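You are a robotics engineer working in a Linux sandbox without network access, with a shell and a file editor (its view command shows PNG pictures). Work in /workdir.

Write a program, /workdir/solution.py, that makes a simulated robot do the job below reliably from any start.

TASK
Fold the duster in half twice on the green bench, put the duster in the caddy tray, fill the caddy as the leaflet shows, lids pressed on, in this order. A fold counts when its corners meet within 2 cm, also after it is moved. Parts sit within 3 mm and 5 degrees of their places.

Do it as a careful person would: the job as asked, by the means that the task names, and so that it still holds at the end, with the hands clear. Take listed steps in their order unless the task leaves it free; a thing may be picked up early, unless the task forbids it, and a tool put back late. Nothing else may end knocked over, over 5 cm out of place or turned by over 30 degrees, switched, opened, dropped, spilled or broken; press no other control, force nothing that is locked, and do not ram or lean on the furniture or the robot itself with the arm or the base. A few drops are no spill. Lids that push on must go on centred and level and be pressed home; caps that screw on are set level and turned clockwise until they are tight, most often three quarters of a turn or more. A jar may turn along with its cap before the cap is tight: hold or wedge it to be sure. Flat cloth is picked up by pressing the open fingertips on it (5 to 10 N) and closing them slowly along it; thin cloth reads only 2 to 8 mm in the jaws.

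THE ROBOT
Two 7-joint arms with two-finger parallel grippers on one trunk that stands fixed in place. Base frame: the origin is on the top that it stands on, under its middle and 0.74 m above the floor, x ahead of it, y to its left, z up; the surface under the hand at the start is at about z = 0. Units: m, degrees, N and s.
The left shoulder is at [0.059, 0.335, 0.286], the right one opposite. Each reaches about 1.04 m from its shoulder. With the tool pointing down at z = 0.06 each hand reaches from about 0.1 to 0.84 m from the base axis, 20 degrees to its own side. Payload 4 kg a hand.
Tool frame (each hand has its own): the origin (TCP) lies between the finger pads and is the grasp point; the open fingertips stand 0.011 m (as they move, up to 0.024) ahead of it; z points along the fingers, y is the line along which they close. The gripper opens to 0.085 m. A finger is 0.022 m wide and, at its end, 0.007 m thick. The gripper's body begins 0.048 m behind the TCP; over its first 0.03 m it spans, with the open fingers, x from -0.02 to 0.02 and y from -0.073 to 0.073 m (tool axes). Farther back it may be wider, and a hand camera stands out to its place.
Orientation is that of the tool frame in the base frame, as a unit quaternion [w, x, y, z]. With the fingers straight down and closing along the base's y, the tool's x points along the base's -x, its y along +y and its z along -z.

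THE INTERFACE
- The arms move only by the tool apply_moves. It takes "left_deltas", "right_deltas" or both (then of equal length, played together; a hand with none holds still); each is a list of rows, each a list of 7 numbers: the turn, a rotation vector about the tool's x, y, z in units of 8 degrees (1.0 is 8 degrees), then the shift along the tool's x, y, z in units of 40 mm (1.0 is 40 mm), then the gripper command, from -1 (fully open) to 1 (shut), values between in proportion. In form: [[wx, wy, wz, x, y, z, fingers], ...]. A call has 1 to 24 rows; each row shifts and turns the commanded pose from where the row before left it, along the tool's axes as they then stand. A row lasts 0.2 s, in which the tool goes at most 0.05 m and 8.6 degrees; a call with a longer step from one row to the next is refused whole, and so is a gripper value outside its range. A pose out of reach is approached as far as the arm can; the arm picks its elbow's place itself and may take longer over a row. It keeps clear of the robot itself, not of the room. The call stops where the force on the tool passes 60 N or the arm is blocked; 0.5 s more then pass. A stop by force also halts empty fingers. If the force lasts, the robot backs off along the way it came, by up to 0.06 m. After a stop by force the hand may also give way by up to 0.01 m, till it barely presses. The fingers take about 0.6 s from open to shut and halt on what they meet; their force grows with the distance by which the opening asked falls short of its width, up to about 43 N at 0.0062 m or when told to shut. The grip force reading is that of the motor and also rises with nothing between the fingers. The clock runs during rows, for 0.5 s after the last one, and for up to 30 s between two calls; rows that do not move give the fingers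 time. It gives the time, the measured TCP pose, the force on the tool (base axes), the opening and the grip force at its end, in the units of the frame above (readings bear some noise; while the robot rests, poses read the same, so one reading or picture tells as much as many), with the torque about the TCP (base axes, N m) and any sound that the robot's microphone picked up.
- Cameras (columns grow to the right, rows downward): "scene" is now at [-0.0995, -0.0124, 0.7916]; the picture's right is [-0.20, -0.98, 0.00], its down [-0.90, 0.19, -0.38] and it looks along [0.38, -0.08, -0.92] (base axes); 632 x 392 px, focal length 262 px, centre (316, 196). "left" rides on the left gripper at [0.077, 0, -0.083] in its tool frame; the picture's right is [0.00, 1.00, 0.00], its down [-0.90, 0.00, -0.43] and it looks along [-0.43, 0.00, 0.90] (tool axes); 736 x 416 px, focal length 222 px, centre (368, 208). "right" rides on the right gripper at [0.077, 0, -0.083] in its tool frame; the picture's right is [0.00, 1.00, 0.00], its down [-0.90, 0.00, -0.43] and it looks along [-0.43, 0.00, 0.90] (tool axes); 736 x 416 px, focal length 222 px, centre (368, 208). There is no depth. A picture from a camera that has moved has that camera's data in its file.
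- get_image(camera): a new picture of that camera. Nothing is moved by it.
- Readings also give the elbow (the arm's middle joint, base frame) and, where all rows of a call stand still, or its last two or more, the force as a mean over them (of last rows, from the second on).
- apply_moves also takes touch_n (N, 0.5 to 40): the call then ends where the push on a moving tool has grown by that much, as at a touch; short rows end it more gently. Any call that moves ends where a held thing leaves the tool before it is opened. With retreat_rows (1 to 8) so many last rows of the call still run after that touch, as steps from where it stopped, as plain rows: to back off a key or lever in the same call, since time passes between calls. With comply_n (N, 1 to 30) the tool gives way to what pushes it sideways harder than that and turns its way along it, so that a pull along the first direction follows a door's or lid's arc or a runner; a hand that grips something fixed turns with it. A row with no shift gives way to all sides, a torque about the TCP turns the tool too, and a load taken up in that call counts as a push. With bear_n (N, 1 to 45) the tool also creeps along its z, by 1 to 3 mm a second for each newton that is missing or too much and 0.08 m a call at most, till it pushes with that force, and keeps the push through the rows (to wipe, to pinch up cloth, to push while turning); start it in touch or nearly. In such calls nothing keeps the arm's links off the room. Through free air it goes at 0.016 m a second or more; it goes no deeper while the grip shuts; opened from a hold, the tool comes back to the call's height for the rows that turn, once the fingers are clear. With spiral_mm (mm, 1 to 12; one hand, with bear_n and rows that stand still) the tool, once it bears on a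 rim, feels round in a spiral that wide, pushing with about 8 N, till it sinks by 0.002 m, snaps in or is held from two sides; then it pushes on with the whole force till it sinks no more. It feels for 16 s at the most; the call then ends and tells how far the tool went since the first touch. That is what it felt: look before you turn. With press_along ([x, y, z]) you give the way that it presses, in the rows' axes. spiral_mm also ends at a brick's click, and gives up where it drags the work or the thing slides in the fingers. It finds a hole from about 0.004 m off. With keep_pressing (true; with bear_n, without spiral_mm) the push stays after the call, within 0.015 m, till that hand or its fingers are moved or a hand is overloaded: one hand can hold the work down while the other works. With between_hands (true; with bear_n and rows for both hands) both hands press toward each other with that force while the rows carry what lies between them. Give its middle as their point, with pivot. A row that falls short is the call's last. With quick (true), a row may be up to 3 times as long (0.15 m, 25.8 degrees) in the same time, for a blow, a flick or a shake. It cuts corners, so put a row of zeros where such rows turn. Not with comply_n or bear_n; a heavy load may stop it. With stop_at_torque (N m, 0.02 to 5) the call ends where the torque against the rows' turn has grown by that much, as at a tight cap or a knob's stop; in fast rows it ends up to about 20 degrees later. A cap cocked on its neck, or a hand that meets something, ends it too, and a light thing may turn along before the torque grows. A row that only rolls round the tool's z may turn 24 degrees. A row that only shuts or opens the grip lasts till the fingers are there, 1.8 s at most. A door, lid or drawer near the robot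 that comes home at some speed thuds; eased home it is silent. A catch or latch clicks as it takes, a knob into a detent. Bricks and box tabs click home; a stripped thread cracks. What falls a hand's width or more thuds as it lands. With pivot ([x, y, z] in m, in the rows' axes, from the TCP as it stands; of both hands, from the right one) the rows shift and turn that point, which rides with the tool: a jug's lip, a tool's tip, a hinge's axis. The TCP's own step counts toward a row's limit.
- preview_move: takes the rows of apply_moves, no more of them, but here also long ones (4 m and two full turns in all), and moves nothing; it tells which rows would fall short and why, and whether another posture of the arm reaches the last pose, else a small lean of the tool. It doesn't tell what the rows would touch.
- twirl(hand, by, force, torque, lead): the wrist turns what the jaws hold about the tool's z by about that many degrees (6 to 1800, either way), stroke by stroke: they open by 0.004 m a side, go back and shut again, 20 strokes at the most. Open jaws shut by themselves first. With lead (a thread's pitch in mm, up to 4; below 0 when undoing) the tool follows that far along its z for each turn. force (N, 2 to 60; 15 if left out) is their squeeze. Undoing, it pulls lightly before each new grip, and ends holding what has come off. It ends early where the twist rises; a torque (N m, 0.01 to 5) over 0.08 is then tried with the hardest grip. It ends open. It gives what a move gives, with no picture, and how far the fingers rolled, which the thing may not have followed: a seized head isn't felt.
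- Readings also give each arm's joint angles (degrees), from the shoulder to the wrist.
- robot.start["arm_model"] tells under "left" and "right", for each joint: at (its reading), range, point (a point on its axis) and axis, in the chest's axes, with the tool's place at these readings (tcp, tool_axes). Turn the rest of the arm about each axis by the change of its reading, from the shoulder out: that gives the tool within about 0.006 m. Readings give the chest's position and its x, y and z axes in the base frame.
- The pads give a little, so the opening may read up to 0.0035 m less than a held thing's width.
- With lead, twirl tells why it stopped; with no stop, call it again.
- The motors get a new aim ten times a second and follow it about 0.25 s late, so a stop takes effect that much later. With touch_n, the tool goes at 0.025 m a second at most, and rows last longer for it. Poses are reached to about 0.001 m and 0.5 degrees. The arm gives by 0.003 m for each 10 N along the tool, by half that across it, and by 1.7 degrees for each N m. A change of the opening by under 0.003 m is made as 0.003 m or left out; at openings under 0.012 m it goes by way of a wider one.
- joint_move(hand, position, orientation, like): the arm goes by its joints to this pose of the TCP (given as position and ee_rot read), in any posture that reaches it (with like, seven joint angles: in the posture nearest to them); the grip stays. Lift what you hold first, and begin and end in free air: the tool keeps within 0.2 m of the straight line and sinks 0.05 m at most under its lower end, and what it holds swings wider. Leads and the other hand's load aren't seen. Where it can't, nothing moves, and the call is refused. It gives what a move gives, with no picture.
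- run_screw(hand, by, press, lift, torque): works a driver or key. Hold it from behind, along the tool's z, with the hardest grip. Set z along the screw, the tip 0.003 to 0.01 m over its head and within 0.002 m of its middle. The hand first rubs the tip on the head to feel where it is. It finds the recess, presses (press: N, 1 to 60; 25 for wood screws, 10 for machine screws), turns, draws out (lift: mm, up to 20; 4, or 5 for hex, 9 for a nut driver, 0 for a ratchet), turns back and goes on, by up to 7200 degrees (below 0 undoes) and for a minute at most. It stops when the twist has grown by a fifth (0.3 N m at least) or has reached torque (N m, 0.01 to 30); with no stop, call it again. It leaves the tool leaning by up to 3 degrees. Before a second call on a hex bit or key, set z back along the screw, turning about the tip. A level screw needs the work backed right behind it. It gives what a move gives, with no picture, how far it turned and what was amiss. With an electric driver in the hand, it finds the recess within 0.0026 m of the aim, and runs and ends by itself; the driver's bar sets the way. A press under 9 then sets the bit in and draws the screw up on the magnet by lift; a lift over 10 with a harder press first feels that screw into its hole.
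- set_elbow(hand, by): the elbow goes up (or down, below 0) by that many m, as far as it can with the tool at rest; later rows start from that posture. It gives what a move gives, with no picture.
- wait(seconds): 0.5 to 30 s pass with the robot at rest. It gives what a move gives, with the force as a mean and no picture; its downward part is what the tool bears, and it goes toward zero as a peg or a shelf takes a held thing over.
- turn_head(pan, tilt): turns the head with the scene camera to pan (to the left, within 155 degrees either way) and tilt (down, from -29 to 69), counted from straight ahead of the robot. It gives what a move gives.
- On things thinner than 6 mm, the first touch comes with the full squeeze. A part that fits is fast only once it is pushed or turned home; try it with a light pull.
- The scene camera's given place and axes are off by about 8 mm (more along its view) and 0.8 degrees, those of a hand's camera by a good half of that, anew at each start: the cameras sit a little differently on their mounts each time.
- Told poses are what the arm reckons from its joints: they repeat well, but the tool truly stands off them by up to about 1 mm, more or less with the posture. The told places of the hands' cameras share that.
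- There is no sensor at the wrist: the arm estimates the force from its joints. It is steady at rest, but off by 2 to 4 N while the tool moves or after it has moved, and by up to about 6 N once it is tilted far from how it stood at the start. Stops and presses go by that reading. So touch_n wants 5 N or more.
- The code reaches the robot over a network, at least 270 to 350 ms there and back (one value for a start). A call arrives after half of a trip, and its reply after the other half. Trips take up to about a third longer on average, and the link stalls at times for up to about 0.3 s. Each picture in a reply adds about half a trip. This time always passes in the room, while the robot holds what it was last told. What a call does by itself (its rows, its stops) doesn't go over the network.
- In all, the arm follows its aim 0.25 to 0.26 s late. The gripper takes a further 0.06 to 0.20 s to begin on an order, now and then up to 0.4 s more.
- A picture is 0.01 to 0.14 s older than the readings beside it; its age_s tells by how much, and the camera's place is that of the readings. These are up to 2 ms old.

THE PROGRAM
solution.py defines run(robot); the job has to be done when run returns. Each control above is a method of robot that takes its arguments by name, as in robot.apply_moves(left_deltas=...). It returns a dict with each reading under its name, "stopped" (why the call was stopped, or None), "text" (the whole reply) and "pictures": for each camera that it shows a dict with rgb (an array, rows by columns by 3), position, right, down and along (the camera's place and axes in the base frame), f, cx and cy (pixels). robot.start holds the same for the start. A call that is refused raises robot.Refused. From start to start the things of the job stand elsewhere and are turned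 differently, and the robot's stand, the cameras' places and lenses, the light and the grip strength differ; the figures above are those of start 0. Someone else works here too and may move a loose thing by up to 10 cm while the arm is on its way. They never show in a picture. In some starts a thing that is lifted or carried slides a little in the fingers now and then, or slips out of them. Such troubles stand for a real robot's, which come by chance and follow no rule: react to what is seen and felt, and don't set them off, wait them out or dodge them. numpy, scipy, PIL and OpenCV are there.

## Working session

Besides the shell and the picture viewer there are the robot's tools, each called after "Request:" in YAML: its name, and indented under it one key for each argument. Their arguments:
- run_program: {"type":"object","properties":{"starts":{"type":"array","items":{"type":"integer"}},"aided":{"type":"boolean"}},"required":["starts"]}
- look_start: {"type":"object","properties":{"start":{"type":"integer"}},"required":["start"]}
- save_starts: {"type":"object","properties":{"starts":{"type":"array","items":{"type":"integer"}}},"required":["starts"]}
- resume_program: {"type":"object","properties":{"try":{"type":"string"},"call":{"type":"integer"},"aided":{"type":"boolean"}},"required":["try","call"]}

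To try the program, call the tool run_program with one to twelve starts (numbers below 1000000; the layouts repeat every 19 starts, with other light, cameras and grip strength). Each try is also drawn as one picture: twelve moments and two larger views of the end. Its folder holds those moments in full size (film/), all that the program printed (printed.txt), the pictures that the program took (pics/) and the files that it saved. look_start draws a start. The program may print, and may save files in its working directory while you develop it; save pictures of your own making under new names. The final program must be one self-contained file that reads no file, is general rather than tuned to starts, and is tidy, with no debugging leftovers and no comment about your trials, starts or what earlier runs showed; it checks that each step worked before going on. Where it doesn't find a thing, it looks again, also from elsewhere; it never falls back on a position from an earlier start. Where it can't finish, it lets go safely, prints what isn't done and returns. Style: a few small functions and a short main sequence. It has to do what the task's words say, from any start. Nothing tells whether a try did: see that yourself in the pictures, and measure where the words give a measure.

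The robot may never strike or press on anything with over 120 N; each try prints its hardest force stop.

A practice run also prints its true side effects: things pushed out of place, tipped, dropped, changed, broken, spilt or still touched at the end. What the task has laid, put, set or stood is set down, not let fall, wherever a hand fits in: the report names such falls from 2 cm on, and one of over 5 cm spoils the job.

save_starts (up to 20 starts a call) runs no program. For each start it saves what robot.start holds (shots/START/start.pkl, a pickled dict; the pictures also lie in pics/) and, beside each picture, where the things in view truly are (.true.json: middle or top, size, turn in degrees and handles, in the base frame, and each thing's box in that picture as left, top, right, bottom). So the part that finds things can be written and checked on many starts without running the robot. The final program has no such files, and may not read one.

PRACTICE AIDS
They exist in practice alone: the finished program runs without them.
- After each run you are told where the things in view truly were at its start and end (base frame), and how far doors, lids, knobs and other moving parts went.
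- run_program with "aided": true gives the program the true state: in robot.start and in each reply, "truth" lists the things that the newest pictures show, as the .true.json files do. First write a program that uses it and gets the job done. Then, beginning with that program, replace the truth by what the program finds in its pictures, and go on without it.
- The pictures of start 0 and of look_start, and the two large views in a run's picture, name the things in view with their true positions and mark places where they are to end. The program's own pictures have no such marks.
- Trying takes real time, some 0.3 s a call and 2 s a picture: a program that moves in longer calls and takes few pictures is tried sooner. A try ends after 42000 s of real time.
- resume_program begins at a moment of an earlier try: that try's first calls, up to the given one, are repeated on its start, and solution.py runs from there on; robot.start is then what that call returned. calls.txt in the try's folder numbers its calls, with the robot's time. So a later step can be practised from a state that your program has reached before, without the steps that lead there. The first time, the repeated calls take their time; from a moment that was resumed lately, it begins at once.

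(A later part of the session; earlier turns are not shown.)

```bash
cd /workdir && grep -A22 'L 2 ' runs/063_start183/log.txt | head -30 | cut -c1-220; cat dev/views.py | head -40; python3 - <<'E'
import json,glob
f=sorted(glob.glob('/workdir/shots/0/pics/*scene*.true.json'))[0]
T=json.load(open(f)); T=T['things'] if isinstance(T,dict) else T
print([t for t in T if 'duster' in t['name']])
E
```

```text
[  676] VIEW 154 t 312 L 2 [383,444] [147,297,147,291] bl [1,4,3,1] w 4 hem 5 open 0.51 GAP [7,5] z[2,1,1,3]
[  676]   leans [3, 6]
[  688]   agree 1.0
[  728]   shut 166 [(0.0029, 6)]
[  739]   lifted 0.0029
[  850]   shut 173 [(0.0041, 3)]
[  859]   lifted 0.0041
[  862]     pinched 175 [0.0041, 0.0029] [[78,112,3],[79,107,1],[-111,-70,1],[-102,-58,4]]
[  922]     hung 178 [0.0041, 0.0029] [[12,33,32],[10,23,30],[-9,27,29],[-13,19,63]]
[  966]     laid 180 [0.0041, 0.0029] [[-121,37,1],[-132,27,1],[-135,34,2],[-101,24,8]]
[ 1011] VIEW 189 t 396 L None [345,325] [149,161,143,152] bl [9,6,6,3] w 1 hem 35 open 0.27 GAP 36 [[15,3,1],[3,-7,1],[0,0,2],[34,-9,8]]
[ 1017]   drag [269,396] [280,560]
[ 1021]   agree 0.99
[ 1046]     slid 203 [0.0] [[6,16,0],[-8,7,2],[-8,14,4],[22,-1,9]]
[ 1057] VIEW 210 t 425 L None [327,485] [148,162,144,151] bl [9,6,5,4] w 1 hem 35 open 0.28 GAP 35 [[15,1,1],[1,-7,1],[0,0,2],[31,-16,8]]
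[ 1070]   agree 0.99
[ 1168]   shut 221 [(0.0035, 22), (0.0012, 1)]
[ 1171]     pinched 222 [0.0035, 0.0012] [[-21,18,1],[-35,14,4],[-21,16,3],[-6,-7,30]]
[ 1171] ACT s10-[35,12]
[ 1222]   call 225 stopped in row 15 (right hand): the held thing left the tool; the commanded pose is now the measured one
[ 1222] TROUBLE stopped in row 15 (right hand): the held thing left the tool; the commanded pose is now the measured one
[ 1298] VIEW 239 t 502 L None [648,540] [118,151,103,125] bl [11,11,24,6] w 19 hem 19 open 0.17 0-41 0-3 0-51 2-39
[ 1298]   drag [614,478] [650,350]
# calibrated overviews of recorded runs, cached: for key,P,d in views('029','030')
import sys,re,os; sys.path.insert(0,'/workdir/dev')
from t_top import *
def pair(r,n):
    I=[i for i,x in enumerate(r.shots) if x['cam']=='left' and x['call']<=n][-2:]
    d=[t for t in r.shots[I[-1]]['truth'] or [] if t['name']=='duster']
    return [r.pic(i) for i in I],(d[0] if d else None)
def opened(run):
    r=Rec(ns,run); L=open(run+'/log.txt').read(); v=np.array(eval(re.search(r'calibrate left (\[.*?\])',L)[1]))/1000
    i=[i for i,x in enumerate(r.shots) if x['cam']=='left'][0]; p=r.pic(i)
    r.rig.mount['left']=pose(apply(r.rig.tool('left'),CAMERA)-p.camera[:3,3]),nudge(v[3:])
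    return r,L
def centre(P,d): return d['centre'] if d else TopView(P,P[1].camera[:3,3]*[1,1,0]).middle
def views(*runs):
    for run in sorted(sum([glob.glob(f'/workdir/runs/{x}_start*') for x in runs],[])):
        if "calibrate left" not in open(run+"/log.txt").read(): continue
        r,L=opened(run)
        for n in map(int,re.findall(r'VIEW (\d+)',L)):
            P,d=pair(r,n); yield f"{run.split('start')[1]}/{n}",P,d
if __name__=='__main__':   # views.py RUN cols scale S:calls
    out=[]
    for arg in sys.argv[4:]:
        s,cs=arg.split(':'); r,L=opened(f'runs/{sys.argv[1]}_start{s}')
        for n in map(int,cs.split(',')):
            P,d=pair(r,n); V=TopView(P,centre(P,d)); out.append(show(V,P[1:],d and d['own_corners'],text=f'{s}/{n}'))
    k=float(sys.argv[3]); cv2.imwrite('v/a.png',cv2.resize(grid(out,int(sys.argv[2])),None,fx=k,fy=k,interpolation=cv2.INTER_AREA))
[{'name': 'duster', 'centre': [0.365, 0.42, 0.017], 'corners': [[0.29, 0.347, 0.012], [0.409, 0.327, 0.001], [0.47, 0.46, 0.011], [0.268, 0.432, 0.014]], 'top_z': 0.056, 'own_corners': [[0.29, 0.347, 0.012], [0.268, 0.432, 0.014], [0.429, 0.43, 0.001], [0.409, 0.327, 0.001]], 'lies_open': 0.25, 'box': [134, 158, 191, 211]}]
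```

```bash
cd /workdir && cat > dev/t_gap2.py <<'E'
import sys,re,subprocess,os
for run in sys.argv[1:]:
    L=subprocess.run(['python3','dev/t_gap.py',run],env={**os.environ,'MORE':'1'},capture_output=True,text=True).stdout.splitlines()
    for a,b in zip(L[::2],L[1::2]):
        print(a.replace(', ',','), '|', re.search(r'pin (.*) hung',b)[1].replace(', ',','))
E
python3 dev/t_gap2.py 037 038 039 040 042 046 049 050
```

```text
037/285      F1 [(1,-4),(-1,2)] F2 [[12,-1],[0,0],[2,6]] 13 tray [[8,4],[0,2],[5,3]] 9 | [130,133,132,133] 0.0053,0.0048
037/286 S    F1 [(-3,0),(-6,3)] F2 [[19,3],[4,1],[1,4]] 19 tray [[13,7],[4,3],[3,2]] 15 | [129,132,135,134] 0.004,0.0036
037/287      F1 [(-5,-2),(-6,3)] F2 [[10,-3],[2,1],[0,4]] 13 tray [[6,2],[1,3],[2,1]] 7 | [129,133,130,135] 0.0055,0.0059
037/288 rr   F1 [(-1,-4),(-8,16)] F2 [[20,11],[-3,7],[4,13]] 25 tray [[17,14],[-3,8],[3,8]] 22 | [118,129,118,125] 0.0053,0.005
037/289      F1 [(-1,1),(1,2)] F2 [[16,1],[0,-1],[1,1]] 16 tray [[11,9],[0,2],[3,1]] 15 | [131,131,133,132] 0.0046,0.0027
037/290 rr   F1 [(-35,-19),(7,-1)] F2 [[-33,-65],[12,-3],[-33,-66]] 77 | [82,115,133,136] 0.0072,0.0036
037/292      F1 [(-4,-4),(-4,4)] F2 [[10,-3],[-1,1],[2,5]] 12 tray [[9,5],[0,3],[3,2]] 11 | [130,134,130,134] 0.0048,0.0032
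037/293      F1 [(-6,-4),(-5,-1)] F2 [[12,-5],[0,-2],[1,3]] 14 tray [[8,3],[0,2],[2,1]] 9 | [128,133,130,134] 0.0038,0.0046
037/301 s    F1 [(-4,11),(-4,3)] F2 [[23,0],[0,-8],[0,5]] 24 tray [[9,23],[0,6],[0,1]] 32 | [114,130,133,136] 0.0044,0.0044
037/303 sSr  F1 [(-11,-1),(1,3)] F2 [[19,2],[0,-2],[1,1]] 19 | [119,131,131,129] 0.008,0.0037
040/326      F1 [(-7,-3),(-5,2)] F2 [[44,58],[1,5],[40,69]] 80 | [131,146,124,129] 0.0044,0.0032
042/381 SS   F1 [(1,3),(4,2)] F2 [[16,1],[1,-5],[2,-2]] 16 tray [[16,17],[3,8],[4,-1]] 23 | [131,131,133,129] 0.0039,0.0045
042/383      F1 [(6,4),(18,-18)] F2 [[0,2],[12,-2],[12,-15]] 22 tray [[0,5],[8,3],[8,-15]] 22 | [131,125,133,119] 0.0032,0.0052
042/392 s    F1 [(-10,1),(-6,2)] F2 [[40,-8],[-2,-3],[-1,3]] 42 tray [[15,7],[-2,0],[3,2]] 18 | [111,121,131,133] 0.0044,0.0036
042/396 s    F1 [(-5,1),(-7,0)] F2 [[12,0],[-2,-1],[-1,2]] 14 tray [[9,5],[-2,2],[0,0]] 11 | [129,133,129,136] 0.0059,0.005
042/402 S    F1 [(-8,-4),(-4,-1)] F2 [[14,-3],[1,0],[1,3]] 14 tray [[10,2],[1,3],[3,-1]] 10 | [124,132,130,134] 0.004,0.0029
042/411 SS   F1 [(-4,6),(-6,5)] F2 [[14,5],[2,2],[0,5]] 15 tray [[12,9],[2,6],[2,3]] 15 | [128,134,129,134] 0.0036,0.0055
042/415 sssS F1 [(-6,5),(-4,4)] F2 [[31,-6],[-1,3],[3,6]] 33 tray [[17,10],[-1,4],[6,4]] 20 | [118,128,131,133] 0.0044,0.0032
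042/417 ssS  F1 [(-1,-1),(1,4)] F2 [[17,5],[1,2],[3,2]] 18 tray [[14,9],[1,3],[4,0]] 17 | [131,135,131,128] 0.0053,0.0041
042/430 SsHHss F1 [(0,4),(2,6)] F2 [[17,4],[0,-2],[55,6]] 56 | [132,135,131,101] 0.0036,0.0048
049/132 PP   F1 [(9,2),(6,-2)] F2 [[14,-1],[4,-6],[13,-2]] 15 tray [[12,16],[4,8],[10,-1]] 20 | [133,131,129,117] 0.0041,0.0041
050/126 P    F1 [(8,3),(4,-1)] F2 [[15,2],[5,-6],[6,1]] 15 tray [[9,5],[2,-3],[4,0]] 11 | [131,129,133,128] 0.0035,0.004
050/130 PSS  F1 [(-10,7),(-13,-9)] F2 [[27,11],[0,0],[6,5]] 29 tray [[21,16],[-1,2],[8,3]] 26 | [116,133,132,135] 0.0036,0.0039
050/149 P    F1 [(11,2),(4,-1)] F2 [[8,-3],[-1,-9],[5,0]] 13 tray [[7,6],[0,-3],[5,-1]] 11 | [134,131,129,120] 0.0053,0.0033
050/170 P    F1 [(9,2),(8,2)] F2 [[18,1],[3,-7],[17,5]] 19 | [133,127,131,116] 0.0041,0.0035
```

```bash
cd /workdir && cat > dev/t_shear.py <<'E'
import sys,re,glob,numpy as np
N=np.linalg.norm
R=[]
for run in sorted(sum([glob.glob(f'/workdir/runs/{x}_start*') for x in sys.argv[1:]],[])):
    L=open(run+'/log.txt').read().splitlines(); name=run.split('/')[-1].replace('_start','/')
    idx=[i for i,l in enumerate(L) if 'hung' in l and '[[' in l]
    if not idx: continue
    def arr(l): return np.array(eval(re.findall(r'\[\[.*\]\]',l)[-1]),float)
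    if 'laid' not in L[idx[0]+1]: continue
    laid=arr(L[idx[0]+1]); v2=next((l for l in L[idx[0]:] if 'VIEW' in l),'')
    if ' L 2 ' not in v2: continue
    hung=arr(L[idx[0]]); pl=next(l for l in L[idx[0]::-1] if 'pinched' in l); pin=arr(pl)
    far=pin[:,0]>pin[:,0].mean(); left=pin[:,1]>pin[:,1].mean()
    k=lambda f,l:np.flatnonzero((far==f)&(left==l))[0]
    try: FL,FR,NL,NR=k(1,1),k(1,0),k(0,1),k(0,0)
    except: continue
    P=pin[:,:2]; u=P[FL]-P[FR]+P[NL]-P[NR]; u/=N(u); w=np.array([u[1],-u[0]])
    sh=lambda C,u:((C[FL]+C[FR]-C[NL]-C[NR])[:2]@u/2)
    a=np.array([1,1])/2**.5; b=np.array([-1,1])/2**.5
    v1=next(l for l in L[idx[0]::-1] if 'VIEW' in l)
    used=''.join(re.findall(r'ACT ([SsTPHr])','\n'.join(L[:idx[0]])))
    H=hung[:,:2]; uh=H[FL]-H[FR]+H[NL]-H[NR]; uh/=N(uh)
    print(name,used.ljust(5),'lie',round(np.degrees(np.arctan2(u[1],u[0]))),'shear',round(sh(pin,u)),'pinL',round(P[FL]@w),round(P[NL]@w),'wid',round(N(P[FL]-P[FR])),round(N(P[NL]-P[NR])),'hung',round(sh(hung,uh)),'z',hung[[FL,NL,FR,NR],2].astype(int).tolist(),'laid',round(sh(laid,a)),[round((laid[FL]-laid[NL])[:2]@b),round((laid[FR]-laid[NR])[:2]@b)],re.search(r'GAP (\S+)',v2)[1],re.search(r'(\[\d+,\d+,\d+,\d+\]) bl',v1)[1] if ' bl ' in v1 else '')
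E
python3 dev/t_shear.py 037 042 047 048 049 050 063
```

```text
037/285       lie 87 shear 4 pinL 127 -121 wid 295 297 hung 0 z [30, 35, 27, 29] laid 0 [4, -2] [4,3] [288,287,288,293]
037/286 S     lie 91 shear 5 pinL 131 -128 wid 295 286 hung 4 z [28, 34, 29, 33] laid 4 [0, -3] [4,7] [284,272,297,246]
037/287       lie 85 shear 10 pinL 131 -125 wid 296 298 hung 4 z [28, 36, 27, 30] laid 5 [2, -3] [6,7] [289,288,285,293]
037/288       lie 82 shear 10 pinL 129 -124 wid 292 294 hung 4 z [29, 38, 34, 29] laid 5 [4, -16] [4,18] [284,290,292,288]
037/289       lie 91 shear 3 pinL 126 -130 wid 296 296 hung -3 z [29, 32, 26, 29] laid 0 [-1, -2] [2,3] [293,290,291,291]
037/290       lie 91 shear -19 pinL 124 -122 wid 235 296 hung -15 z [31, 36, 29, 32] laid -14 [-19, -1] [42,7] [292,290,257,291]
037/292       lie 84 shear 9 pinL 130 -125 wid 296 296 hung 2 z [27, 32, 32, 33] laid 4 [4, -4] [5,5] [285,287,293,290]
037/293       lie 87 shear 11 pinL 129 -114 wid 298 297 hung 3 z [31, 38, 26, 30] laid 5 [4, 1] [7,5] [286,283,287,294]
037/301 s     lie 91 shear -4 pinL 129 -129 wid 296 294 hung 6 z [34, 32, 29, 30] laid 4 [-11, -3] [11,5] [285,276,296,241]
037/303 sS    lie 98 shear -1 pinL 71 -124 wid 292 295 hung 5 z [28, 33, 28, 29] laid 5 [1, -3] [12,3] [296,238,288,227]
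042/381 SS    lie 98 shear -3 pinL 129 -130 wid 296 295 hung -3 z [28, 33, 28, 31] laid -2 [-3, -2] [5,4] [292,286,295,294]
042/383       lie 81 shear 21 pinL 127 -126 wid 287 296 hung 7 z [28, 37, 35, 30] laid 12 [4, -18] [8,25] [293,286,280,291]
042/392 s     lie 86 shear 11 pinL 130 -128 wid 297 296 hung 12 z [30, 33, 29, 32] laid 8 [-1, -2] [10,7] [288,291,290,290]
042/396 s     lie 97 shear 7 pinL 131 -128 wid 292 297 hung 7 z [30, 36, 28, 33] laid 6 [-1, 0] [5,7] [286,288,292,293]
042/402 S     lie 105 shear 9 pinL 132 -127 wid 297 295 hung 6 z [28, 33, 27, 36] laid 6 [4, 1] [9,4] [289,280,297,295]
042/411 SS    lie 96 shear 9 pinL 129 -131 wid 293 298 hung 5 z [31, 34, 30, 28] laid 5 [-6, -5] [8,7] [295,289,291,293]
042/415 sssS  lie 86 shear 5 pinL 130 -130 wid 297 291 hung 7 z [30, 36, 29, 30] laid 5 [-5, -4] [9,5] [293,292,293,288]
042/417 ssS   lie 93 shear 3 pinL 129 -127 wid 297 295 hung -3 z [29, 34, 29, 31] laid 0 [1, -4] [4,5] [293,286,294,293]
042/430 SsHHss lie 81 shear 0 pinL 128 -129 wid 296 295 hung -3 z [31, 33, 28, 30] laid -1 [-4, -6] [4,8] [293,291,290,290]
047/107 PSS   lie 88 shear -1 pinL 130 -130 wid 295 293 hung -2 z [28, 31, 26, 31] laid -3 [-4, -1] [6,5] [296,292,291,290]
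047/111 P     lie 98 shear -12 pinL 132 -128 wid 295 297 hung -9 z [28, 30, 28, 36] laid -6 [-3, 1] [10,5] [289,287,291,295]
047/113 P     lie 97 shear -8 pinL 130 -128 wid 299 297 hung -6 z [30, 33, 27, 31] laid -6 [-1, -1] [5,8] [290,294,291,289]
047/58 Ps    lie 107 shear 1 pinL 129 -125 wid 298 296 hung 2 z [35, 33, 25, 29] laid 6 [-16, -1] [17,5] [294,289,285,288]
047/75 Ps    lie 82 shear -7 pinL 130 -132 wid 298 294 hung -4 z [30, 32, 26, 31] laid -4 [-6, -2] [8,6] [289,291,295,292]
047/96 Ps    lie 81 shear 8 pinL 132 -130 wid 298 295 hung 5 z [26, 33, 28, 31] laid 3 [1, -4] [3,5] [290,291,288,289]
048/118       lie 100 shear 4 pinL 133 -129 wid 293 297 hung 1 z [25, 29, 27, 32] laid 2 [2, -2] [2,5] [292,288,289,291]
048/124       lie 98 shear -2 pinL 132 -128 wid 287 297 hung -2 z [27, 33, 25, 27] laid -1 [-1, -3] [5,3] [293,289,291,293]
048/126 sS    lie 93 shear 0 pinL 128 -124 wid 296 294 hung -4 z [29, 34, 29, 28] laid -2 [1, -6] [9,7] [293,281,294,295]
048/127       lie 85 shear 6 pinL 132 -128 wid 297 296 hung 3 z [29, 33, 23, 28] laid 3 [-1, -3] [4,5] [293,289,290,292]
048/145 SsS   lie 97 shear 8 pinL 130 -129 wid 295 294 hung 7 z [29, 32, 30, 35] laid 4 [-2, -2] [9,7] [293,285,291,294]
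048/164 sS    lie 92 shear -5 pinL 130 -128 wid 294 293 hung -9 z [30, 31, 32, 34] laid -4 [-3, -5] [10,7] [295,279,289,295]
049/132 PP    lie 100 shear -10 pinL 134 -127 wid 297 296 hung -10 z [30, 32, 26, 32] laid -8 [-2, 2] [10,8] [289,288,290,294]
050/126 P     lie 102 shear -7 pinL 130 -122 wid 294 295 hung -9 z [28, 30, 27, 32] laid -6 [-3, 1] [9,5] [291,284,292,296]
050/130 PSS   lie 81 shear 9 pinL 127 -128 wid 296 297 hung 18 z [29, 31, 29, 49] laid 12 [-7, 9] [17,12] [293,295,288,286]
050/149 P     lie 97 shear -11 pinL 133 -126 wid 293 297 hung -9 z [29, 32, 29, 34] laid -7 [-2, 1] [11,7] [288,286,291,296]
050/170 P     lie 99 shear -11 pinL 134 -129 wid 294 297 hung -10 z [28, 31, 25, 28] laid -8 [-2, -2] [9,9] [290,285,293,292]
063/115 PsTS  lie 79 shear 14 pinL 130 -127 wid 289 295 hung 18 z [28, 33, 35, 29] laid 10 [-3, -4] [9,11] [291,292,292,286]
063/130 PT    lie 98 shear -8 pinL 131 -127 wid 296 296 hung -8 z [33, 30, 25, 33] laid -6 [-4, 4] [8,6] [290,287,290,296]
063/134 PT    lie 82 shear 10 pinL 132 -128 wid 295 297 hung 10 z [28, 32, 28, 34] laid 5 [-1, -4] [6,6] [289,290,294,294]
063/145 P     lie 84 shear -11 pinL 129 -131 wid 298 296 hung -8 z [30, 30, 29, 35] laid -7 [-5, 1] [9,7] [289,293,289,291]
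063/151 PTT   lie 64 shear 0 pinL 130 -131 wid 296 296 hung 0 z [31, 32, 36, 31] laid -1 [-4, -7] [5,10] [295,290,293,294]
063/164 PS    lie 77 shear 6 pinL 132 -131 wid 295 298 hung 5 z [28, 30, 25, 28] laid 5 [-4, -3] [10,7] [290,292,294,289]
063/170 PsS   lie 86 shear -3 pinL 131 -131 wid 297 295 hung -7 z [29, 33, 30, 33] laid -3 [-3, -4] [7,6] [290,291,295,294]
063/183 PT    lie 84 shear -8 pinL 129 -131 wid 298 297 hung -7 z [32, 30, 26, 31] laid -4 [-5, -1] [7,5] [292,291,285,290]
```

```bash
cd /workdir && cat > dev/t_shear2.py <<'E'
import sys,re,glob,pickle,numpy as np
sys.path.insert(0,'/workdir/dev')
N=np.linalg.norm
def shear(C):
    P=C[:,:2]-C[:,:2].mean(0); ang=np.degrees(np.arctan2(P[:,1],P[:,0])); i=np.argmin(np.abs(ang-45)); j=(i+1)%4
    return (N(P[i]-P[(i+2)%4])-N(P[j]-P[(j+2)%4]))/2**.5, N(P-np.roll(P,1,0),axis=1).min()
for run in sorted(sum([glob.glob(f'/workdir/runs/{x}_start*') for x in sys.argv[1:]],[])):
    L=open(run+'/log.txt').read().splitlines(); name=run.split('/')[-1].replace('_start','/')
    out=[]
    for l in L:
        if m:=re.search(r'drag (\[.*?\]) (\[.*?\])',l): a,b=np.array(eval(m[1])),np.array(eval(m[2]))
        if 'ACT' in l: out.append(l.split('ACT ')[1][0])
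        if 'slid' in l and '[[' in l:
            C=np.array(eval(re.findall(r'\[\[.*\]\]',l)[-1]),float); s,m=shear(C)
            k=np.argmin(N(C[:,:2],axis=1)); d=C[k]-C.mean(0)
            out.append(f"({np.degrees(np.arctan2(d[1],d[0])):.0f}>{np.degrees(np.arctan2(*(b-a)[::-1])):.0f},{N(b-a)/10:.0f}):{s:.0f}" if m>270 else 'd')
        if 'hung' in l: break
    print(name,' '.join(out[-6:]))
E
python3 dev/t_shear2.py 042 047 048 049 050 063 | grep '('
```

```text
042/381 d d S d S (-128>-130,11):3
042/383 d d (36>60,13):29 d (37>38,12):20 d
042/392 d s d d d (43>32,9):11
042/396 d d d s (-128>-139,9):11
042/402 (38>62,13):16 d (37>38,12):16 d S (-30>21,8):11
042/411 d d S d S (-128>-128,11):9
042/415 s d d S d (-138>-110,15):8
042/417 d d s d S (-132>-130,12):8
042/430 s d d s (-127>-133,10):4 (38>11,15):4
042/436 S d S (-47>-55,10):-9 (143>160,12):-17 (-129>-136,10):-4
047/107 S d S d d (-137>-114,15):2
047/111 P d d d (-128>173,13):-14
047/113 P d d (52>9,8):-8
047/58 P s d d d (151>147,12):-1
047/73 d S d S d (-139>-116,14):14
047/75 d s d d d (-53>-51,11):-6
047/92 d S d S (38>-2,10):27 (-138>-138,12):9
047/94 (-39>-51,9):-33 d (151>162,10):-32 s d s
047/96 s d d d d (126>129,11):6
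048/118 d d d (-125>-68,9):2
048/124 d d (-39>1,8):-9 (142>141,12):-4
048/126 d d s d S (-133>-131,12):5
048/127 d d (130>133,9):4
048/145 S d s d S (-128>-128,12):14
048/164 d d s d S (-134>-132,12):1
049/132 P P d d (-125>174,15):-15
050/115 d d S d S (-128>-132,11):5
050/126 P d d d (-124>162,4):-6
050/130 d d S d S (38>-3,10):9
050/149 P d d (-127>169,14):-12
050/151 d s (146>176,6):-21 (-30>4,7):-19 (151>141,6):-21 (-35>-47,8):-20
050/170 P d d (-37>-38,12):-11
063/115 d d d S (-129>-128,12):19 (35>11,13):17
063/130 P d d T (-127>-180,13):-12
063/134 d d d T d (-52>-71,7):8
063/145 P d d (-118>-179,15):-23 (40>7,17):-13
063/151 (-137>-118,11):-1 T (131>125,11):6 (29>-1,11):9 T (-159>163,7):5
063/164 d d S (-130>-130,12):11 (124>54,7):3 (33>31,11):8
063/170 d s d d S (-50>-49,12):-4
063/183 P d d T d (41>-1,23):-16
```

```bash
cd /workdir && cat > dev/t_stow.py <<'E'
import sys,re,glob,numpy as np
N=np.linalg.norm
def arr(l): return np.array(eval(re.findall(r'\[\[.*\]\]',l)[-1]),float)
for run in sorted(sum([glob.glob(f'/workdir/runs/{x}_start*') for x in sys.argv[1:]],[])):
    L=open(run+'/log.txt').read().splitlines(); name=run.split('/')[-1].replace('_start','/')
    V=[i for i,l in enumerate(L) if 'VIEW' in l]
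    for i,j in zip(V,V[1:]):
        if ' L 4 ' in L[i] and '[[' in L[i] and '[[' in L[j] and any('laid' in l for l in L[i:j]):
            A,B=arr(L[i]),arr(L[j]); w=next(re.search(r'\(([\d.]+), (\d+)\)',l).groups() for l in L[i:j] if 'shut' in l)
            La=arr(next(l for l in L[i:j] if 'laid' in l))
            o=np.argsort(A[:,2]+.01*B[:,2]-.001*A[:,0]); f=lambda C:(C[o,:2]-C[o[2],:2])[[0,1,3]].astype(int)
            print(name,w,re.search(r'L 4 (\S+ \S+ bl \S+)',L[i])[1],f(A).tolist(),'d laid',(f(La)-f(A)).tolist(),'d',(f(B)-f(A)).tolist(),La[o[2]].astype(int).tolist(),re.search(r'GAP (\d+)',L[j])[1])
E
python3 dev/t_stow.py 037 042 047 048 049 050 063 | sed 's/, /,/g'
```

```text
037/285 ('0.0053','16') [343,318] [151,152,146,152] bl [4,4,2,3] [[12,-1],[0,0],[2,6]] d laid [[-4,5],[-1,2],[2,-3]] d [[-4,5],[0,2],[3,-3]] [-122,136,22] 9
037/286 ('0.0056','15') [319,317] [146,151,148,150] bl [2,1,4,3] [[19,3],[4,1],[1,4]] d laid [[-6,4],[0,2],[2,-2]] d [[-6,4],[0,2],[2,-2]] [-114,141,23] 15
037/287 ('0.0055','16') [343,319] [148,151,147,150] bl [2,3,3,4] [[10,-3],[2,1],[0,4]] d laid [[-5,5],[-2,2],[1,-3]] d [[-4,5],[-1,2],[2,-3]] [-125,135,22] 7
037/288 ('0.0026','15') [320,320] [146,152,151,153] bl [4,4,5,5] [[-7,-6],[16,-2],[-4,-13]] d laid [[1,6],[-2,8],[1,5]] d [[1,6],[-2,8],[1,5]] [-109,145,31] 22
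037/289 ('0.003','16') [344,318] [146,152,149,151] bl [2,2,5,3] [[16,1],[0,-1],[1,1]] d laid [[-5,8],[1,3],[2,0]] d [[-5,8],[0,3],[2,0]] [-130,124,22] 15
037/292 ('0.004','15') [344,318] [151,154,145,150] bl [3,5,2,2] [[10,-3],[-1,1],[2,5]] d laid [[-1,8],[1,2],[0,-3]] d [[-1,8],[1,2],[1,-3]] [-117,138,22] 11
037/293 ('0.0035','15') [342,318] [149,151,145,150] bl [3,3,3,3] [[12,-5],[0,-2],[1,3]] d laid [[-4,8],[0,4],[0,-2]] d [[-4,8],[0,4],[1,-2]] [-116,137,22] 9
037/301 ('0.0041','15') [348,313] [152,153,146,152] bl [6,3,4,4] [[0,-8],[23,0],[0,5]] d laid [[0,14],[-14,22],[1,-4]] d [[0,14],[-14,23],[0,-4]] [-142,93,41] 32
042/381 ('0.0045','15') [318,319] [147,151,148,151] bl [3,2,5,3] [[1,-5],[16,1],[2,-2]] d laid [[2,13],[0,16],[2,1]] d [[2,13],[0,16],[2,1]] [-121,125,20] 23
042/383 ('0.0055','15') [319,314] [151,151,145,151] bl [2,2,4,3] [[12,-2],[0,2],[12,-15]] d laid [[-3,4],[1,2],[-4,-1]] d [[-4,5],[0,3],[-4,0]] [-107,143,25] 22
042/392 ('0.004','15') [344,318] [147,152,146,151] bl [2,1,4,3] [[40,-8],[-2,-3],[-1,3]] d laid [[-25,15],[0,3],[3,-1]] d [[-25,15],[0,3],[4,-1]] [-111,143,23] 18
042/396 ('0.0033','15') [345,316] [149,153,147,151] bl [4,4,3,3] [[12,0],[-2,-1],[-1,2]] d laid [[-3,6],[0,4],[1,-1]] d [[-3,5],[0,3],[1,-2]] [-121,133,21] 11
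042/402 ('0.0056','15') [318,317] [150,151,145,151] bl [5,3,2,4] [[14,-3],[1,0],[1,3]] d laid [[-5,5],[-1,3],[1,-4]] d [[-4,5],[0,3],[2,-4]] [-108,148,21] 10
042/411 ('0.0036','15') [343,317] [150,151,146,151] bl [3,3,3,4] [[14,5],[2,2],[0,5]] d laid [[-1,4],[0,4],[2,-2]] d [[-2,4],[0,4],[2,-2]] [-108,139,21] 15
042/415 ('0.0036','16') [343,314] [150,151,147,152] bl [3,4,6,3] [[31,-6],[-1,3],[3,6]] d laid [[-13,16],[0,1],[3,-2]] d [[-14,16],[0,1],[3,-2]] [-108,140,24] 20
042/417 ('0.0053','15') [342,317] [148,151,146,150] bl [2,5,4,2] [[17,5],[1,2],[3,2]] d laid [[-3,4],[0,1],[1,-2]] d [[-3,4],[0,1],[1,-2]] [-115,136,23] 17
048/118 ('0.0032','15') [343,317] [152,154,148,151] bl [8,5,3,3] [[13,-3],[2,-4],[5,5]] d laid [[-1,13],[0,8],[-2,-4]] d [[-1,13],[0,8],[-1,-4]] [-125,127,21] 16
048/126 ('0.0032','15') [346,319] [146,155,148,150] bl [5,3,6,2] [[13,-3],[3,-4],[4,-2]] d laid [[-5,9],[-2,5],[-2,4]] d [[-5,9],[-2,5],[-1,4]] [-133,112,21] 10
048/127 ('0.004','15') [343,315] [151,154,147,151] bl [7,5,3,3] [[14,-1],[3,-3],[4,6]] d laid [[-4,7],[-1,6],[-2,-4]] d [[-4,7],[-1,6],[-1,-4]] [-120,134,21] 12
048/145 ('0.0048','15') [343,317] [152,152,146,152] bl [4,8,4,3] [[0,-1],[24,8],[-1,1]] d laid [[-1,3],[-3,-1],[4,-2]] d [[-1,3],[-3,-1],[4,-2]] [-109,143,23] 25
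048/164 ('0.0044','15') [347,322] [151,157,149,155] bl [6,15,4,5] [[-2,-8],[27,13],[12,2]] d laid [[-1,7],[-4,5],[-3,2]] d [[-1,7],[-4,5],[-3,2]] [-121,132,23] 34
049/132 ('0.0032','15') [344,318] [148,158,145,151] bl [5,2,5,3] [[14,-1],[4,-6],[13,-2]] d laid [[-2,17],[0,14],[-3,1]] d [[-2,17],[0,14],[-3,1]] [-131,117,23] 20
050/126 ('0.0029','15') [342,317] [150,153,145,153] bl [4,4,3,3] [[15,2],[5,-6],[6,1]] d laid [[-6,3],[-3,3],[-2,0]] d [[-6,3],[-3,3],[-2,-1]] [-123,125,21] 11
050/130 ('0.0045','16') [343,320] [148,157,150,153] bl [6,10,3,6] [[27,11],[0,0],[6,5]] d laid [[-5,5],[-1,2],[2,-2]] d [[-6,5],[-1,2],[2,-2]] [-133,130,21] 26
050/149 ('0.0053','15') [345,319] [152,154,147,152] bl [7,4,5,2] [[8,-3],[-1,-9],[5,0]] d laid [[-1,9],[1,6],[0,-1]] d [[-1,9],[1,6],[0,-1]] [-119,134,21] 11
063/115 ('0.0055','15') [320,316] [151,152,148,151] bl [2,3,5,3] [[20,10],[-1,5],[-1,5]] d laid [[-6,1],[0,1],[2,-2]] d [[-6,2],[0,2],[3,-1]] [-110,138,32] 23
063/130 ('0.0031','16') [345,321] [149,157,146,153] bl [4,4,5,3] [[12,-1],[2,-8],[10,-2]] d laid [[-2,15],[0,11],[-2,0]] d [[-2,15],[-1,11],[-2,0]] [-131,119,21] 17
063/134 ('0.0056','15') [319,315] [148,152,148,151] bl [3,3,3,3] [[15,1],[4,2],[1,2]] d laid [[-2,5],[1,4],[1,0]] d [[-3,5],[1,4],[2,0]] [-118,137,24] 14
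063/145 ('0.0044','15') [347,319] [148,156,148,152] bl [5,5,5,4] [[15,2],[2,-8],[13,1]] d laid [[-1,8],[-1,5],[-2,-3]] d [[-1,8],[-1,5],[-2,-4]] [-120,139,21] 18
063/151 ('0.0052','15') [343,317] [151,151,146,151] bl [4,5,4,2] [[15,10],[2,1],[7,8]] d laid [[-3,2],[-3,1],[-1,-6]] d [[-2,2],[-2,1],[0,-6]] [-114,136,28] 19
063/164 ('0.004','15') [343,318] [147,151,147,151] bl [5,2,2,2] [[17,3],[0,-2],[0,3]] d laid [[-5,6],[-1,4],[0,-1]] d [[-5,6],[-1,4],[1,-1]] [-115,137,26] 17
063/170 ('0.0032','15') [344,318] [146,151,146,150] bl [2,4,2,3] [[13,3],[1,-3],[3,-1]] d laid [[-5,16],[-1,13],[0,3]] d [[-5,17],[-1,13],[0,3]] [-138,104,21] 22
```

```bash
cd /workdir && for r in 063_start183 048_start124 042_start430 048_start164 048_start145 042_start415 063_start145; do echo $r $(grep -A14 ' L 2 ' runs/$r/log.txt | grep -oE '(VIEW|pinched|hung|laid) [0-9]+' | head -5); done; sed -n 1,40p dev/t_top.py; ls runs/063_start183/pics | head -5
```

```text
063_start183 VIEW 154 pinched 175 hung 178 laid 180 VIEW 189
048_start124 VIEW 122 pinched 153 hung 156 laid 158 VIEW 167
042_start430 VIEW 515 pinched 536 hung 539 laid 541 VIEW 550
048_start164 VIEW 246 pinched 277 hung 280 laid 282 VIEW 291
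048_start145 VIEW 294 pinched 315 hung 318 laid 320 VIEW 329
042_start415 VIEW 344 pinched 365 hung 368 laid 370 VIEW 379
063_start145 VIEW 137 pinched 158 hung 161 laid 163 VIEW 172
import sys; sys.path.insert(0,'/workdir/dev')
from rec import *
ns=load_src(); globals().update({k:v for k,v in ns.items() if k[:2]!='__'})
def show(V,pics,truth=None,half=.19,scale=1,text=''):
    st=np.arange(half,-half,-.001/scale); g=np.stack(np.meshgrid(st,st,[0],indexing='ij'),-1)[:,:,0]+level(V.middle,V.origin[2])
    im=np.mean([sample(bgr(p),p.project(g)) for p in pics],0).astype(np.uint8); px=lambda P:(half-(np.array(P)-V.middle)[...,[1,0]])*1000*scale
    dots(im,px(V.outline[::6]),(255,255,255))
    if truth is not None:
        for k,q in enumerate(px(truth)): dots(im,q,(255,0,255),r=2); cv2.putText(im,f'{k}:{truth[k][2]*1000:.0f}',tuple((q+[3,-3+8*(k%2)]).astype(int)),0,.35,(255,0,255),1)
    for c in V.corners:
        for s in c.sides: cv2.line(im,tuple(px(c.point).astype(int)),tuple(px(c.point+.02*s).astype(int)),(255,0,0) if c.hemmed else (255,255,0),2)
    cv2.putText(im,f'{text} {(V.size*1000).round()} w{V.waviness*1000:.0f} h{V.hem_depth*1000:.0f}',(3,12),0,.42,(255,255,255),1); return im
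def grid(ims,n):
    ims=ims+[ims[0]*0]*(-len(ims)%n); return np.vstack([np.hstack(ims[i:i+n]) for i in range(0,len(ims),n)])
if __name__=='__main__':
    out=[]
    for run in sorted(glob.glob('runs/013_start*'))+sorted(glob.glob('runs/012_start[0125]')):
        r=Rec(ns,run); I=[i for i,x in enumerate(r.shots) if x['cam']=='left' and x['meta']['position'][2]>.3 and x['meta']['position'][1]>.2]
        if not I: continue
        r.pic(I[0])
        for i in I[-1:] if '013' in run else I:
            p=r.pic(i); d=[t for t in r.shots[i]['truth'] if t['name']=='duster'][0]; V=TopView([p],d['centre']); out.append(show(V,[p],d['own_corners'],text=run[5:]))
            print(run[5:],[((np.array(c.info[0])*100).astype(int).tolist(),round(c.info[1]),round(1000*norm(c.point-d['own_corners']).min())) for c in V.free_corners()])
    cv2.imwrite('v/a.png',grid(out[:20],5))
000_left.json
000_left.png
000_right.json
000_right.png
000_scene.json
```

```bash
cd /workdir && cat > dev/t_f2.py <<'E'
# t_f2.py RUN:S ... : L2 view, pinched, hung, laid, L4 view
import sys; sys.path.insert(0,'/workdir/dev')
from views import *
rows=[]
for arg in sys.argv[1:]:
    run,s=arg.split(':'); r,L=opened(f'runs/{run}_start{s}'); i=L.index(' L 2 '); i=L.rindex('VIEW',0,i)
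    ev=re.findall(r'(VIEW|pinched|hung|laid) (\d+)',L[i:])[:5]; row=[]
    for tag,n in ev:
        n=int(n)
        if tag=='VIEW':
            P,d=pair(r,n); V=TopView(P,centre(P,d)); im=show(V,P[1:],d and d['own_corners'],half=.17 if not row else .11,scale=1 if not row else 1.55,text=f'{s}/{n}'); im=cv2.resize(im,(280,280),interpolation=cv2.INTER_AREA)
        else:
            j=[j for j,x in enumerate(r.shots) if x['cam']=='left' and x['call']<=n][-1]; im=cv2.resize(bgr(r.pic(j))[:,120:616],(334,280),interpolation=cv2.INTER_AREA)
        row.append(im)
    rows.append(np.hstack(row))
cv2.imwrite('v/a.png',np.vstack(rows))
E
python3 dev/t_f2.py 063:183 048:124 042:430 048:164 048:145
```

```text
(no output)
```

View /workdir/v/a.png

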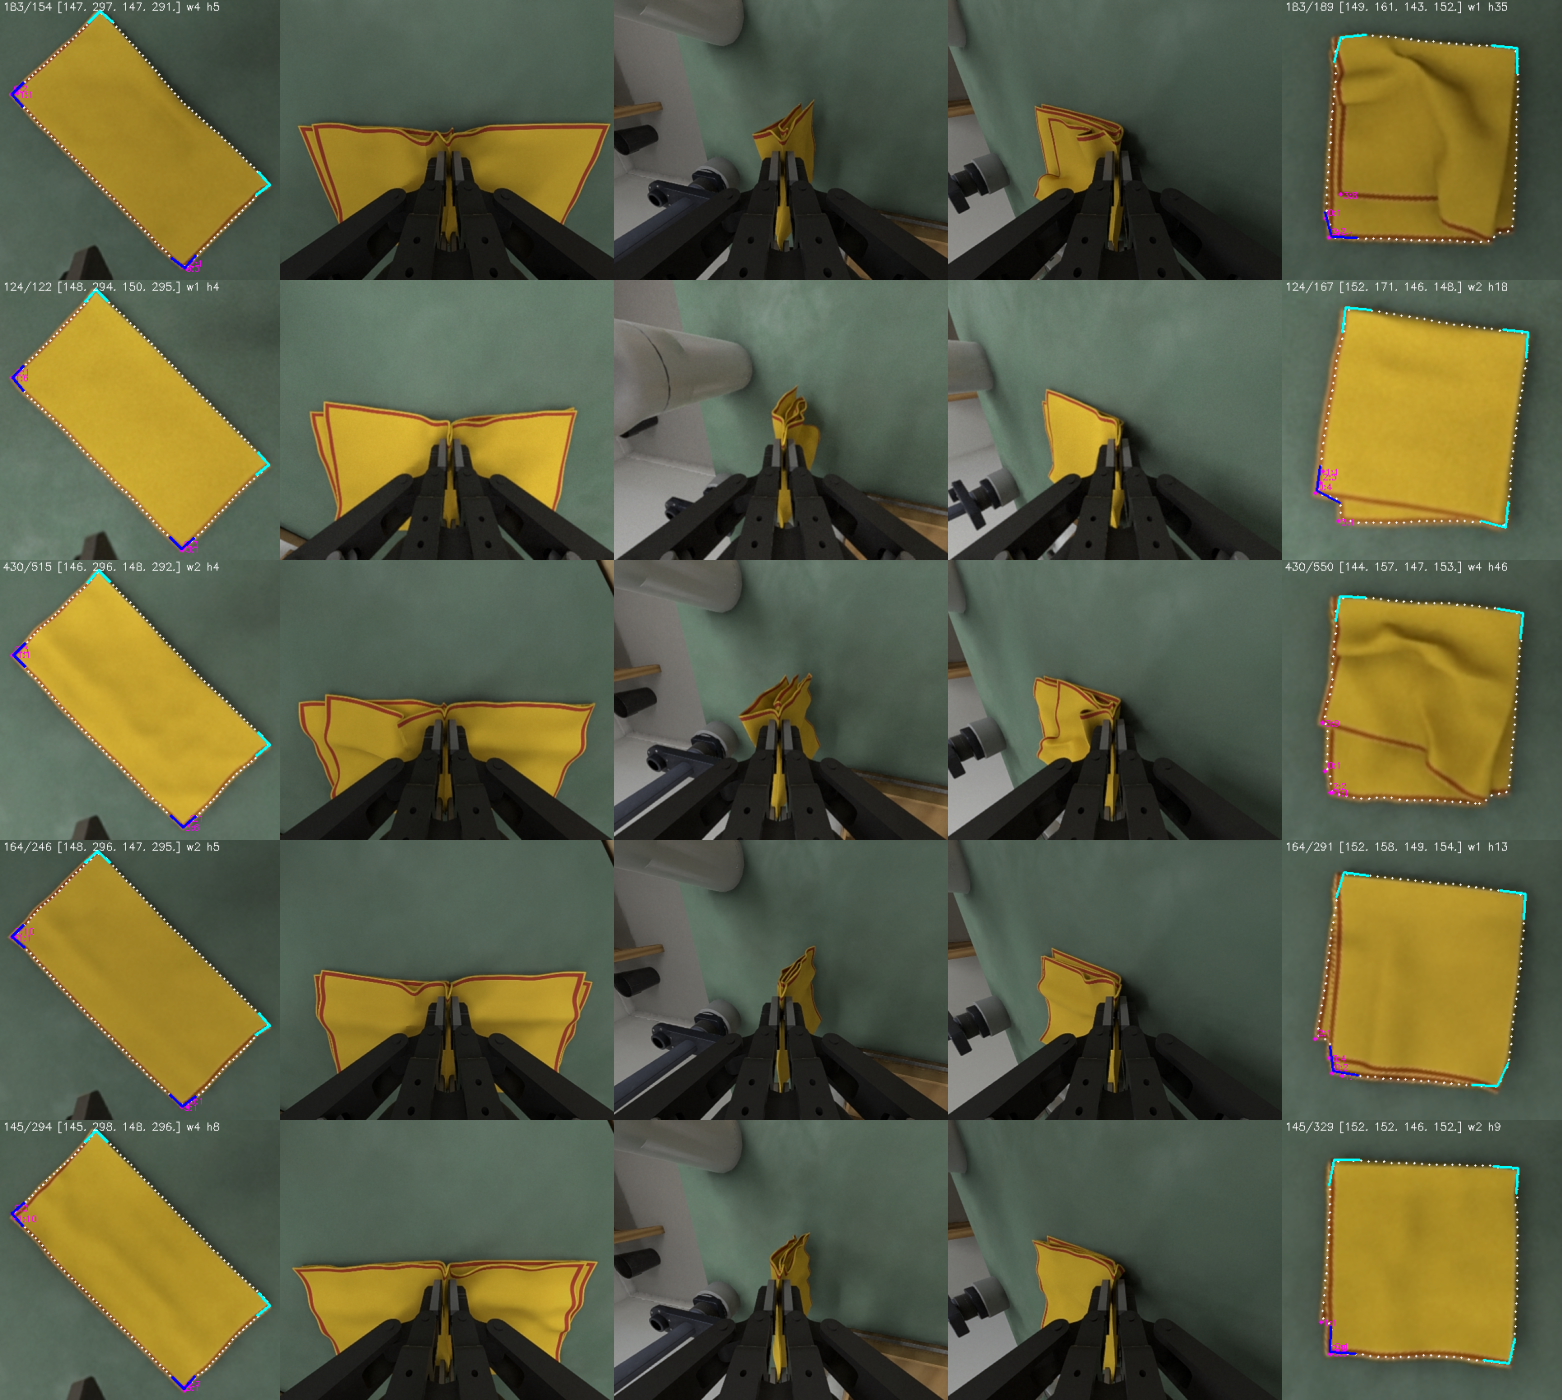

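```bash
cd /workdir && ls -t dev/*.py | head -80 | xargs -n1 basename | tr '\n' ' '; grep -ln 'take_both\|both_layers' dev/*.py; ls NOTES* notes* 2>/dev/null
```

```text
t_f2.py t_stow.py t_shear2.py t_shear.py t_gap2.py t_gap.py t_tuck2.py exp16.py t_tuck.py old_85_v11.py old_80_v11.py exp24.py t_r.py t_v5.py t_v7.py t_v6.py exp23.py t_v4.py old_80_v5.py old_85_v5.py t_v3.py t_v2.py mk_first.py exp22.py t_v.py mk_views.py t_flap.py t_first.py t_hard.py rec21.py exp21.py t_home2.py t_home.py tidy.py t_fur.py notes.py fallback_043.py exp20.py t_top.py old_80_v4.py old_85_v4.py t_f9.py exp19.py exp_res.py t_plan2.py t_replan.py exp17.py t_rand.py t_slide.py ed.py old_85_v3.py t_cor.py t_f8.py t_next.py t_dry.py t_runs.py cached.py old_80_v2.py old_85_v2.py t_hem2.py t_f7.py exp18.py old_60_v1.py replay.py t_held.py t_why2.py t_why3.py t_plan.py t_frames.py seq.py t_f6.py t_f5.py t_startup.py t_193.py t_tips.py t_pleat.py t_light.py t_f4.py t_f3.py t_par.py dev/fallback_043.py
dev/old_85_v10.py
dev/old_85_v11.py
dev/old_85_v2.py
dev/old_85_v3.py
dev/old_85_v4.py
dev/old_85_v5.py
dev/old_85_v9.py
```

```bash
cd /workdir && cat dev/build.sh dev/t_r.py; cat > dev/exp25.py <<'E'
import fcntl
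def pop():
    with open('/workdir/dev/queue.txt','r+') as f:
        fcntl.flock(f,fcntl.LOCK_EX); L=f.read().splitlines(); f.seek(0); f.truncate(); f.write('\n'.join(L[1:])+'\n')
    return L[0].split()
EX=dict(up=30,back=3,lo=40,ro=45,rf=7,lf=5,stop=0,inl=25,inr=12,wait=40)
def pins(rig,tag,grips):
    rig.robot.get_image(camera='left'); C,t=tc(rig); a,b=(apply(grips[h],Z*fingertip(0)) for h in HANDS); v=unit(level(a-b)); u=np.cross(v,Z)
    log('    #',tag,rig.robot.n,[rig.width(h) for h in HANDS],'u',mm((C-a)@u),'v',mm((C-a)@v),'z',mm(C[:,2]))
def take_both_layers(rig, grips):
    def move(hand, height): rig.glide({hand: [shifted(grips[hand], height/1000 * Z)]}, 0.05)
    pins(rig,'start',grips)
    rig.jaws({'right':EX['ro']/1000}); shut_on(rig,['right'],on_top(rig,['right'],EX['rf'])); pins(rig,'right',grips)
    rig.jaws({'left':EX['lo']/1000}); move('right',EX['up']); pins(rig,'up',grips)
    if EX['back']!=EX['up']: move('right',EX['back']); pins(rig,'back',grips)
    move('left',5); shut_on(rig,['left'],on_top(rig,['left'],EX['lf'])); pins(rig,'left',grips)
    move('left',15); pins(rig,'lifted',grips)
@guarded
def run(robot):
    src,*args=pop(); rig,m=resumed(robot,src); log('ACT',','.join(args)); EX.update({a.split('=')[0]:float(a.split('=')[1]) for a in args})
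    view=overview(rig,m); vnote(rig,view)
    view=overview(rig,fold_again(rig,view)); vnote(rig,view)
E
cat > dev/t_steps.py <<'E'
# t_steps.py RUN... : left pictures at the '#' notes and the last overview
import sys; sys.path.insert(0,'/workdir/dev')
from t_top import *
rows=[]
for x in sys.argv[1:]:
    run=glob.glob(f'runs/{x}_start*')[0]; L=open(run+'/log.txt').read()
    print(x,'\n'.join(re.sub(r'^\[ *\d+\] *','',l).replace(', ',',')[:200] for l in L.splitlines() if re.search('#|hung|laid|ACT|L [4N]|CRASH|Error|Trouble',l)))
    r=Rec(ns,run); row=[]; I=[j for j,s in enumerate(r.shots) if s['cam']=='left']
    for tag,n in re.findall(r'(?:# |    )(right|up|back|left|hung|laid) (\d+)',L):
        j=[j for j in I if r.shots[j]['call']<=int(n)][-1]; im=cv2.resize(bgr(r.pic(j))[100:,100:636],(268,158),interpolation=cv2.INTER_AREA); cv2.putText(im,x+tag,(3,12),0,.45,(255,255,255),1); row.append(im)
    row.append(cv2.resize(bgr(r.pic(I[-1]))[40:356,100:636],(268,158),interpolation=cv2.INTER_AREA))
    row+=[row[0]*0]*(7-len(row)); rows.append(np.hstack(row[:7]))
cv2.imwrite('v/a.png',np.vstack(rows))
E
sed -i '1a import re' dev/t_steps.py
bash dev/build.sh dev/notes.py dev/exp_res.py dev/exp25.py; printf '063_start183 up=30 back=3\n063_start183 up=30 back=30\n063_start183 up=18 back=18\n' > dev/queue.txt; sed -n 140,156p runs/063_start183/calls.txt | cut -c1-100
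```

```text
#!/bin/bash
cd /workdir; cat $(ls src/*.py | grep -v 99_) dev/devlib.py "$@" > solution.py; python3 -m py_compile solution.py
python3 dev/dups.py; python3 -m pyflakes solution.py 2>/dev/null | grep -i undefined; true
# overviews of resumed runs: t_r.py cols scale RUN...
import sys; sys.path.insert(0,'/workdir/dev')
from views import *
out=[]
for x in sys.argv[3:]:
    run=glob.glob(f'runs/{x}_start*')[0]; r=Rec(ns,run); L=open(run+'/log.txt').read()
    for n in map(int,re.findall(r'VIEW (\d+)',L)):
        P,d=pair(r,n); V=TopView(P,centre(P,d)); out.append(show(V,P[1:],d and d['own_corners'],text=f'{x}/{n}'))
k=float(sys.argv[2]); cv2.imwrite('v/a.png',cv2.resize(grid(out,int(sys.argv[1])),None,fx=k,fy=k,interpolation=cv2.INTER_AREA))
DUPLICATES ['take_both_layers', 'run']
140 283.7 s apply_moves
141 284.0 s get_image
142 289.7 s apply_moves
143 291.7 s apply_moves
144 291.9 s get_image
145 297.3 s apply_moves
146 297.6 s get_image
147 299.5 s apply_moves
148 302.7 s apply_moves
149 305.4 s apply_moves
150 307.0 s apply_moves
151 309.6 s apply_moves
152 309.9 s get_image
153 311.6 s apply_moves
154 312.0 s get_image
155 313.8 s apply_moves
156 317.6 s joint_move
```

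Request:
resume_program:
  try: "063_start183"
  call: 154
  aided: true

```text
start 183: the program ran to its end; ended at 404 s after 49 calls; force stops 0; side effects: none; picture: runs/064_start183/film.png
truly, at the start (base frame, m): duster middle [0.398, 0.289, 0.018], its own corners [[0.33, 0.22, 0.01], [0.308, 0.315, 0.005], [0.453, 0.268, 0.025], [0.455, 0.212, 0.001]], 21% lying open; green bench top [0.375, -0.185, 0.0], turned 90.0 degrees; caddy tray top [0.415, -0.128, 0.018], turned 90.0 degrees; small oil bottle middle [0.221, -0.546, 0.015], turned 180.0 degrees; small cleaner bottle middle [0.499, -0.549, 0.015], turned -180.0 degrees; small cream bottle middle [0.346, -0.538, 0.015], turned 178.0 degrees; polish tin middle [0.25, -0.06, 0.026], turned -90.0 degrees; polish tin middle [0.25, -0.145, 0.026], turned -90.0 degrees; shine brush middle [0.237, -0.427, 0.028], turned -90.0 degrees; polish knob middle [0.409, -0.53, 0.014], turned 6.0 degrees; polish lid middle [0.218, -0.314, 0.017], turned 170.0 degrees; polish lid middle [0.219, -0.219, 0.017], turned 100.0 degrees; caddy board middle [0.365, -0.255, 0.006], turned -90.0 degrees; care caddy middle [0.415, -0.207, 0.026], turned -90.0 degrees; caddy leaflet middle [0.649, -0.196, 0.133], turned -88.0 degrees
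truly, at the end (base frame, m): duster middle [0.345, 0.12, 0.005], its own corners [[0.284, 0.195, 0.001], [0.271, 0.183, 0.001], [0.27, 0.192, 0.002], [0.294, 0.198, 0.007]], 27% lying open; green bench top [0.375, -0.185, 0.0], turned 90.0 degrees; caddy tray top [0.415, -0.128, 0.018], turned 90.0 degrees; small oil bottle middle [0.221, -0.546, 0.015], turned 180.0 degrees; small cleaner bottle middle [0.499, -0.549, 0.015], turned -180.0 degrees; small cream bottle middle [0.346, -0.538, 0.015], turned 178.0 degrees; polish tin middle [0.25, -0.06, 0.026], turned -90.0 degrees; polish tin middle [0.25, -0.145, 0.026], turned -90.0 degrees; shine brush middle [0.237, -0.427, 0.028], turned -90.0 degrees; polish knob middle [0.409, -0.53, 0.014], turned 6.0 degrees; polish lid middle [0.218, -0.314, 0.017], turned 170.0 degrees; polish lid middle [0.219, -0.219, 0.017], turned 100.0 degrees; care caddy middle [0.415, -0.207, 0.026], turned -90.0 degrees; caddy board middle [0.365, -0.255, 0.006], turned -90.0 degrees; caddy leaflet middle [0.649, -0.196, 0.133], turned -88.0 degrees
truly, parts that move: brown mailer right lid wing turns from 90 (shut) to 0 (open) degrees: 0 at the start, 0 to 0 on the way, 0 at the end; brown mailer right inner wall turns from 90 (shut) to 0 (open) degrees: 0 at the start, 0 to 0 on the way, 0 at the end; brown mailer right wall top turns from 90 (shut) to 0 (open) degrees: 0 at the start, 0 to 0 on the way, 0 at the end; brown mailer right outer wall turns from 90 (shut) to 0 (open) degrees: -0 at the start, -0 to -0 on the way, -0 at the end
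```

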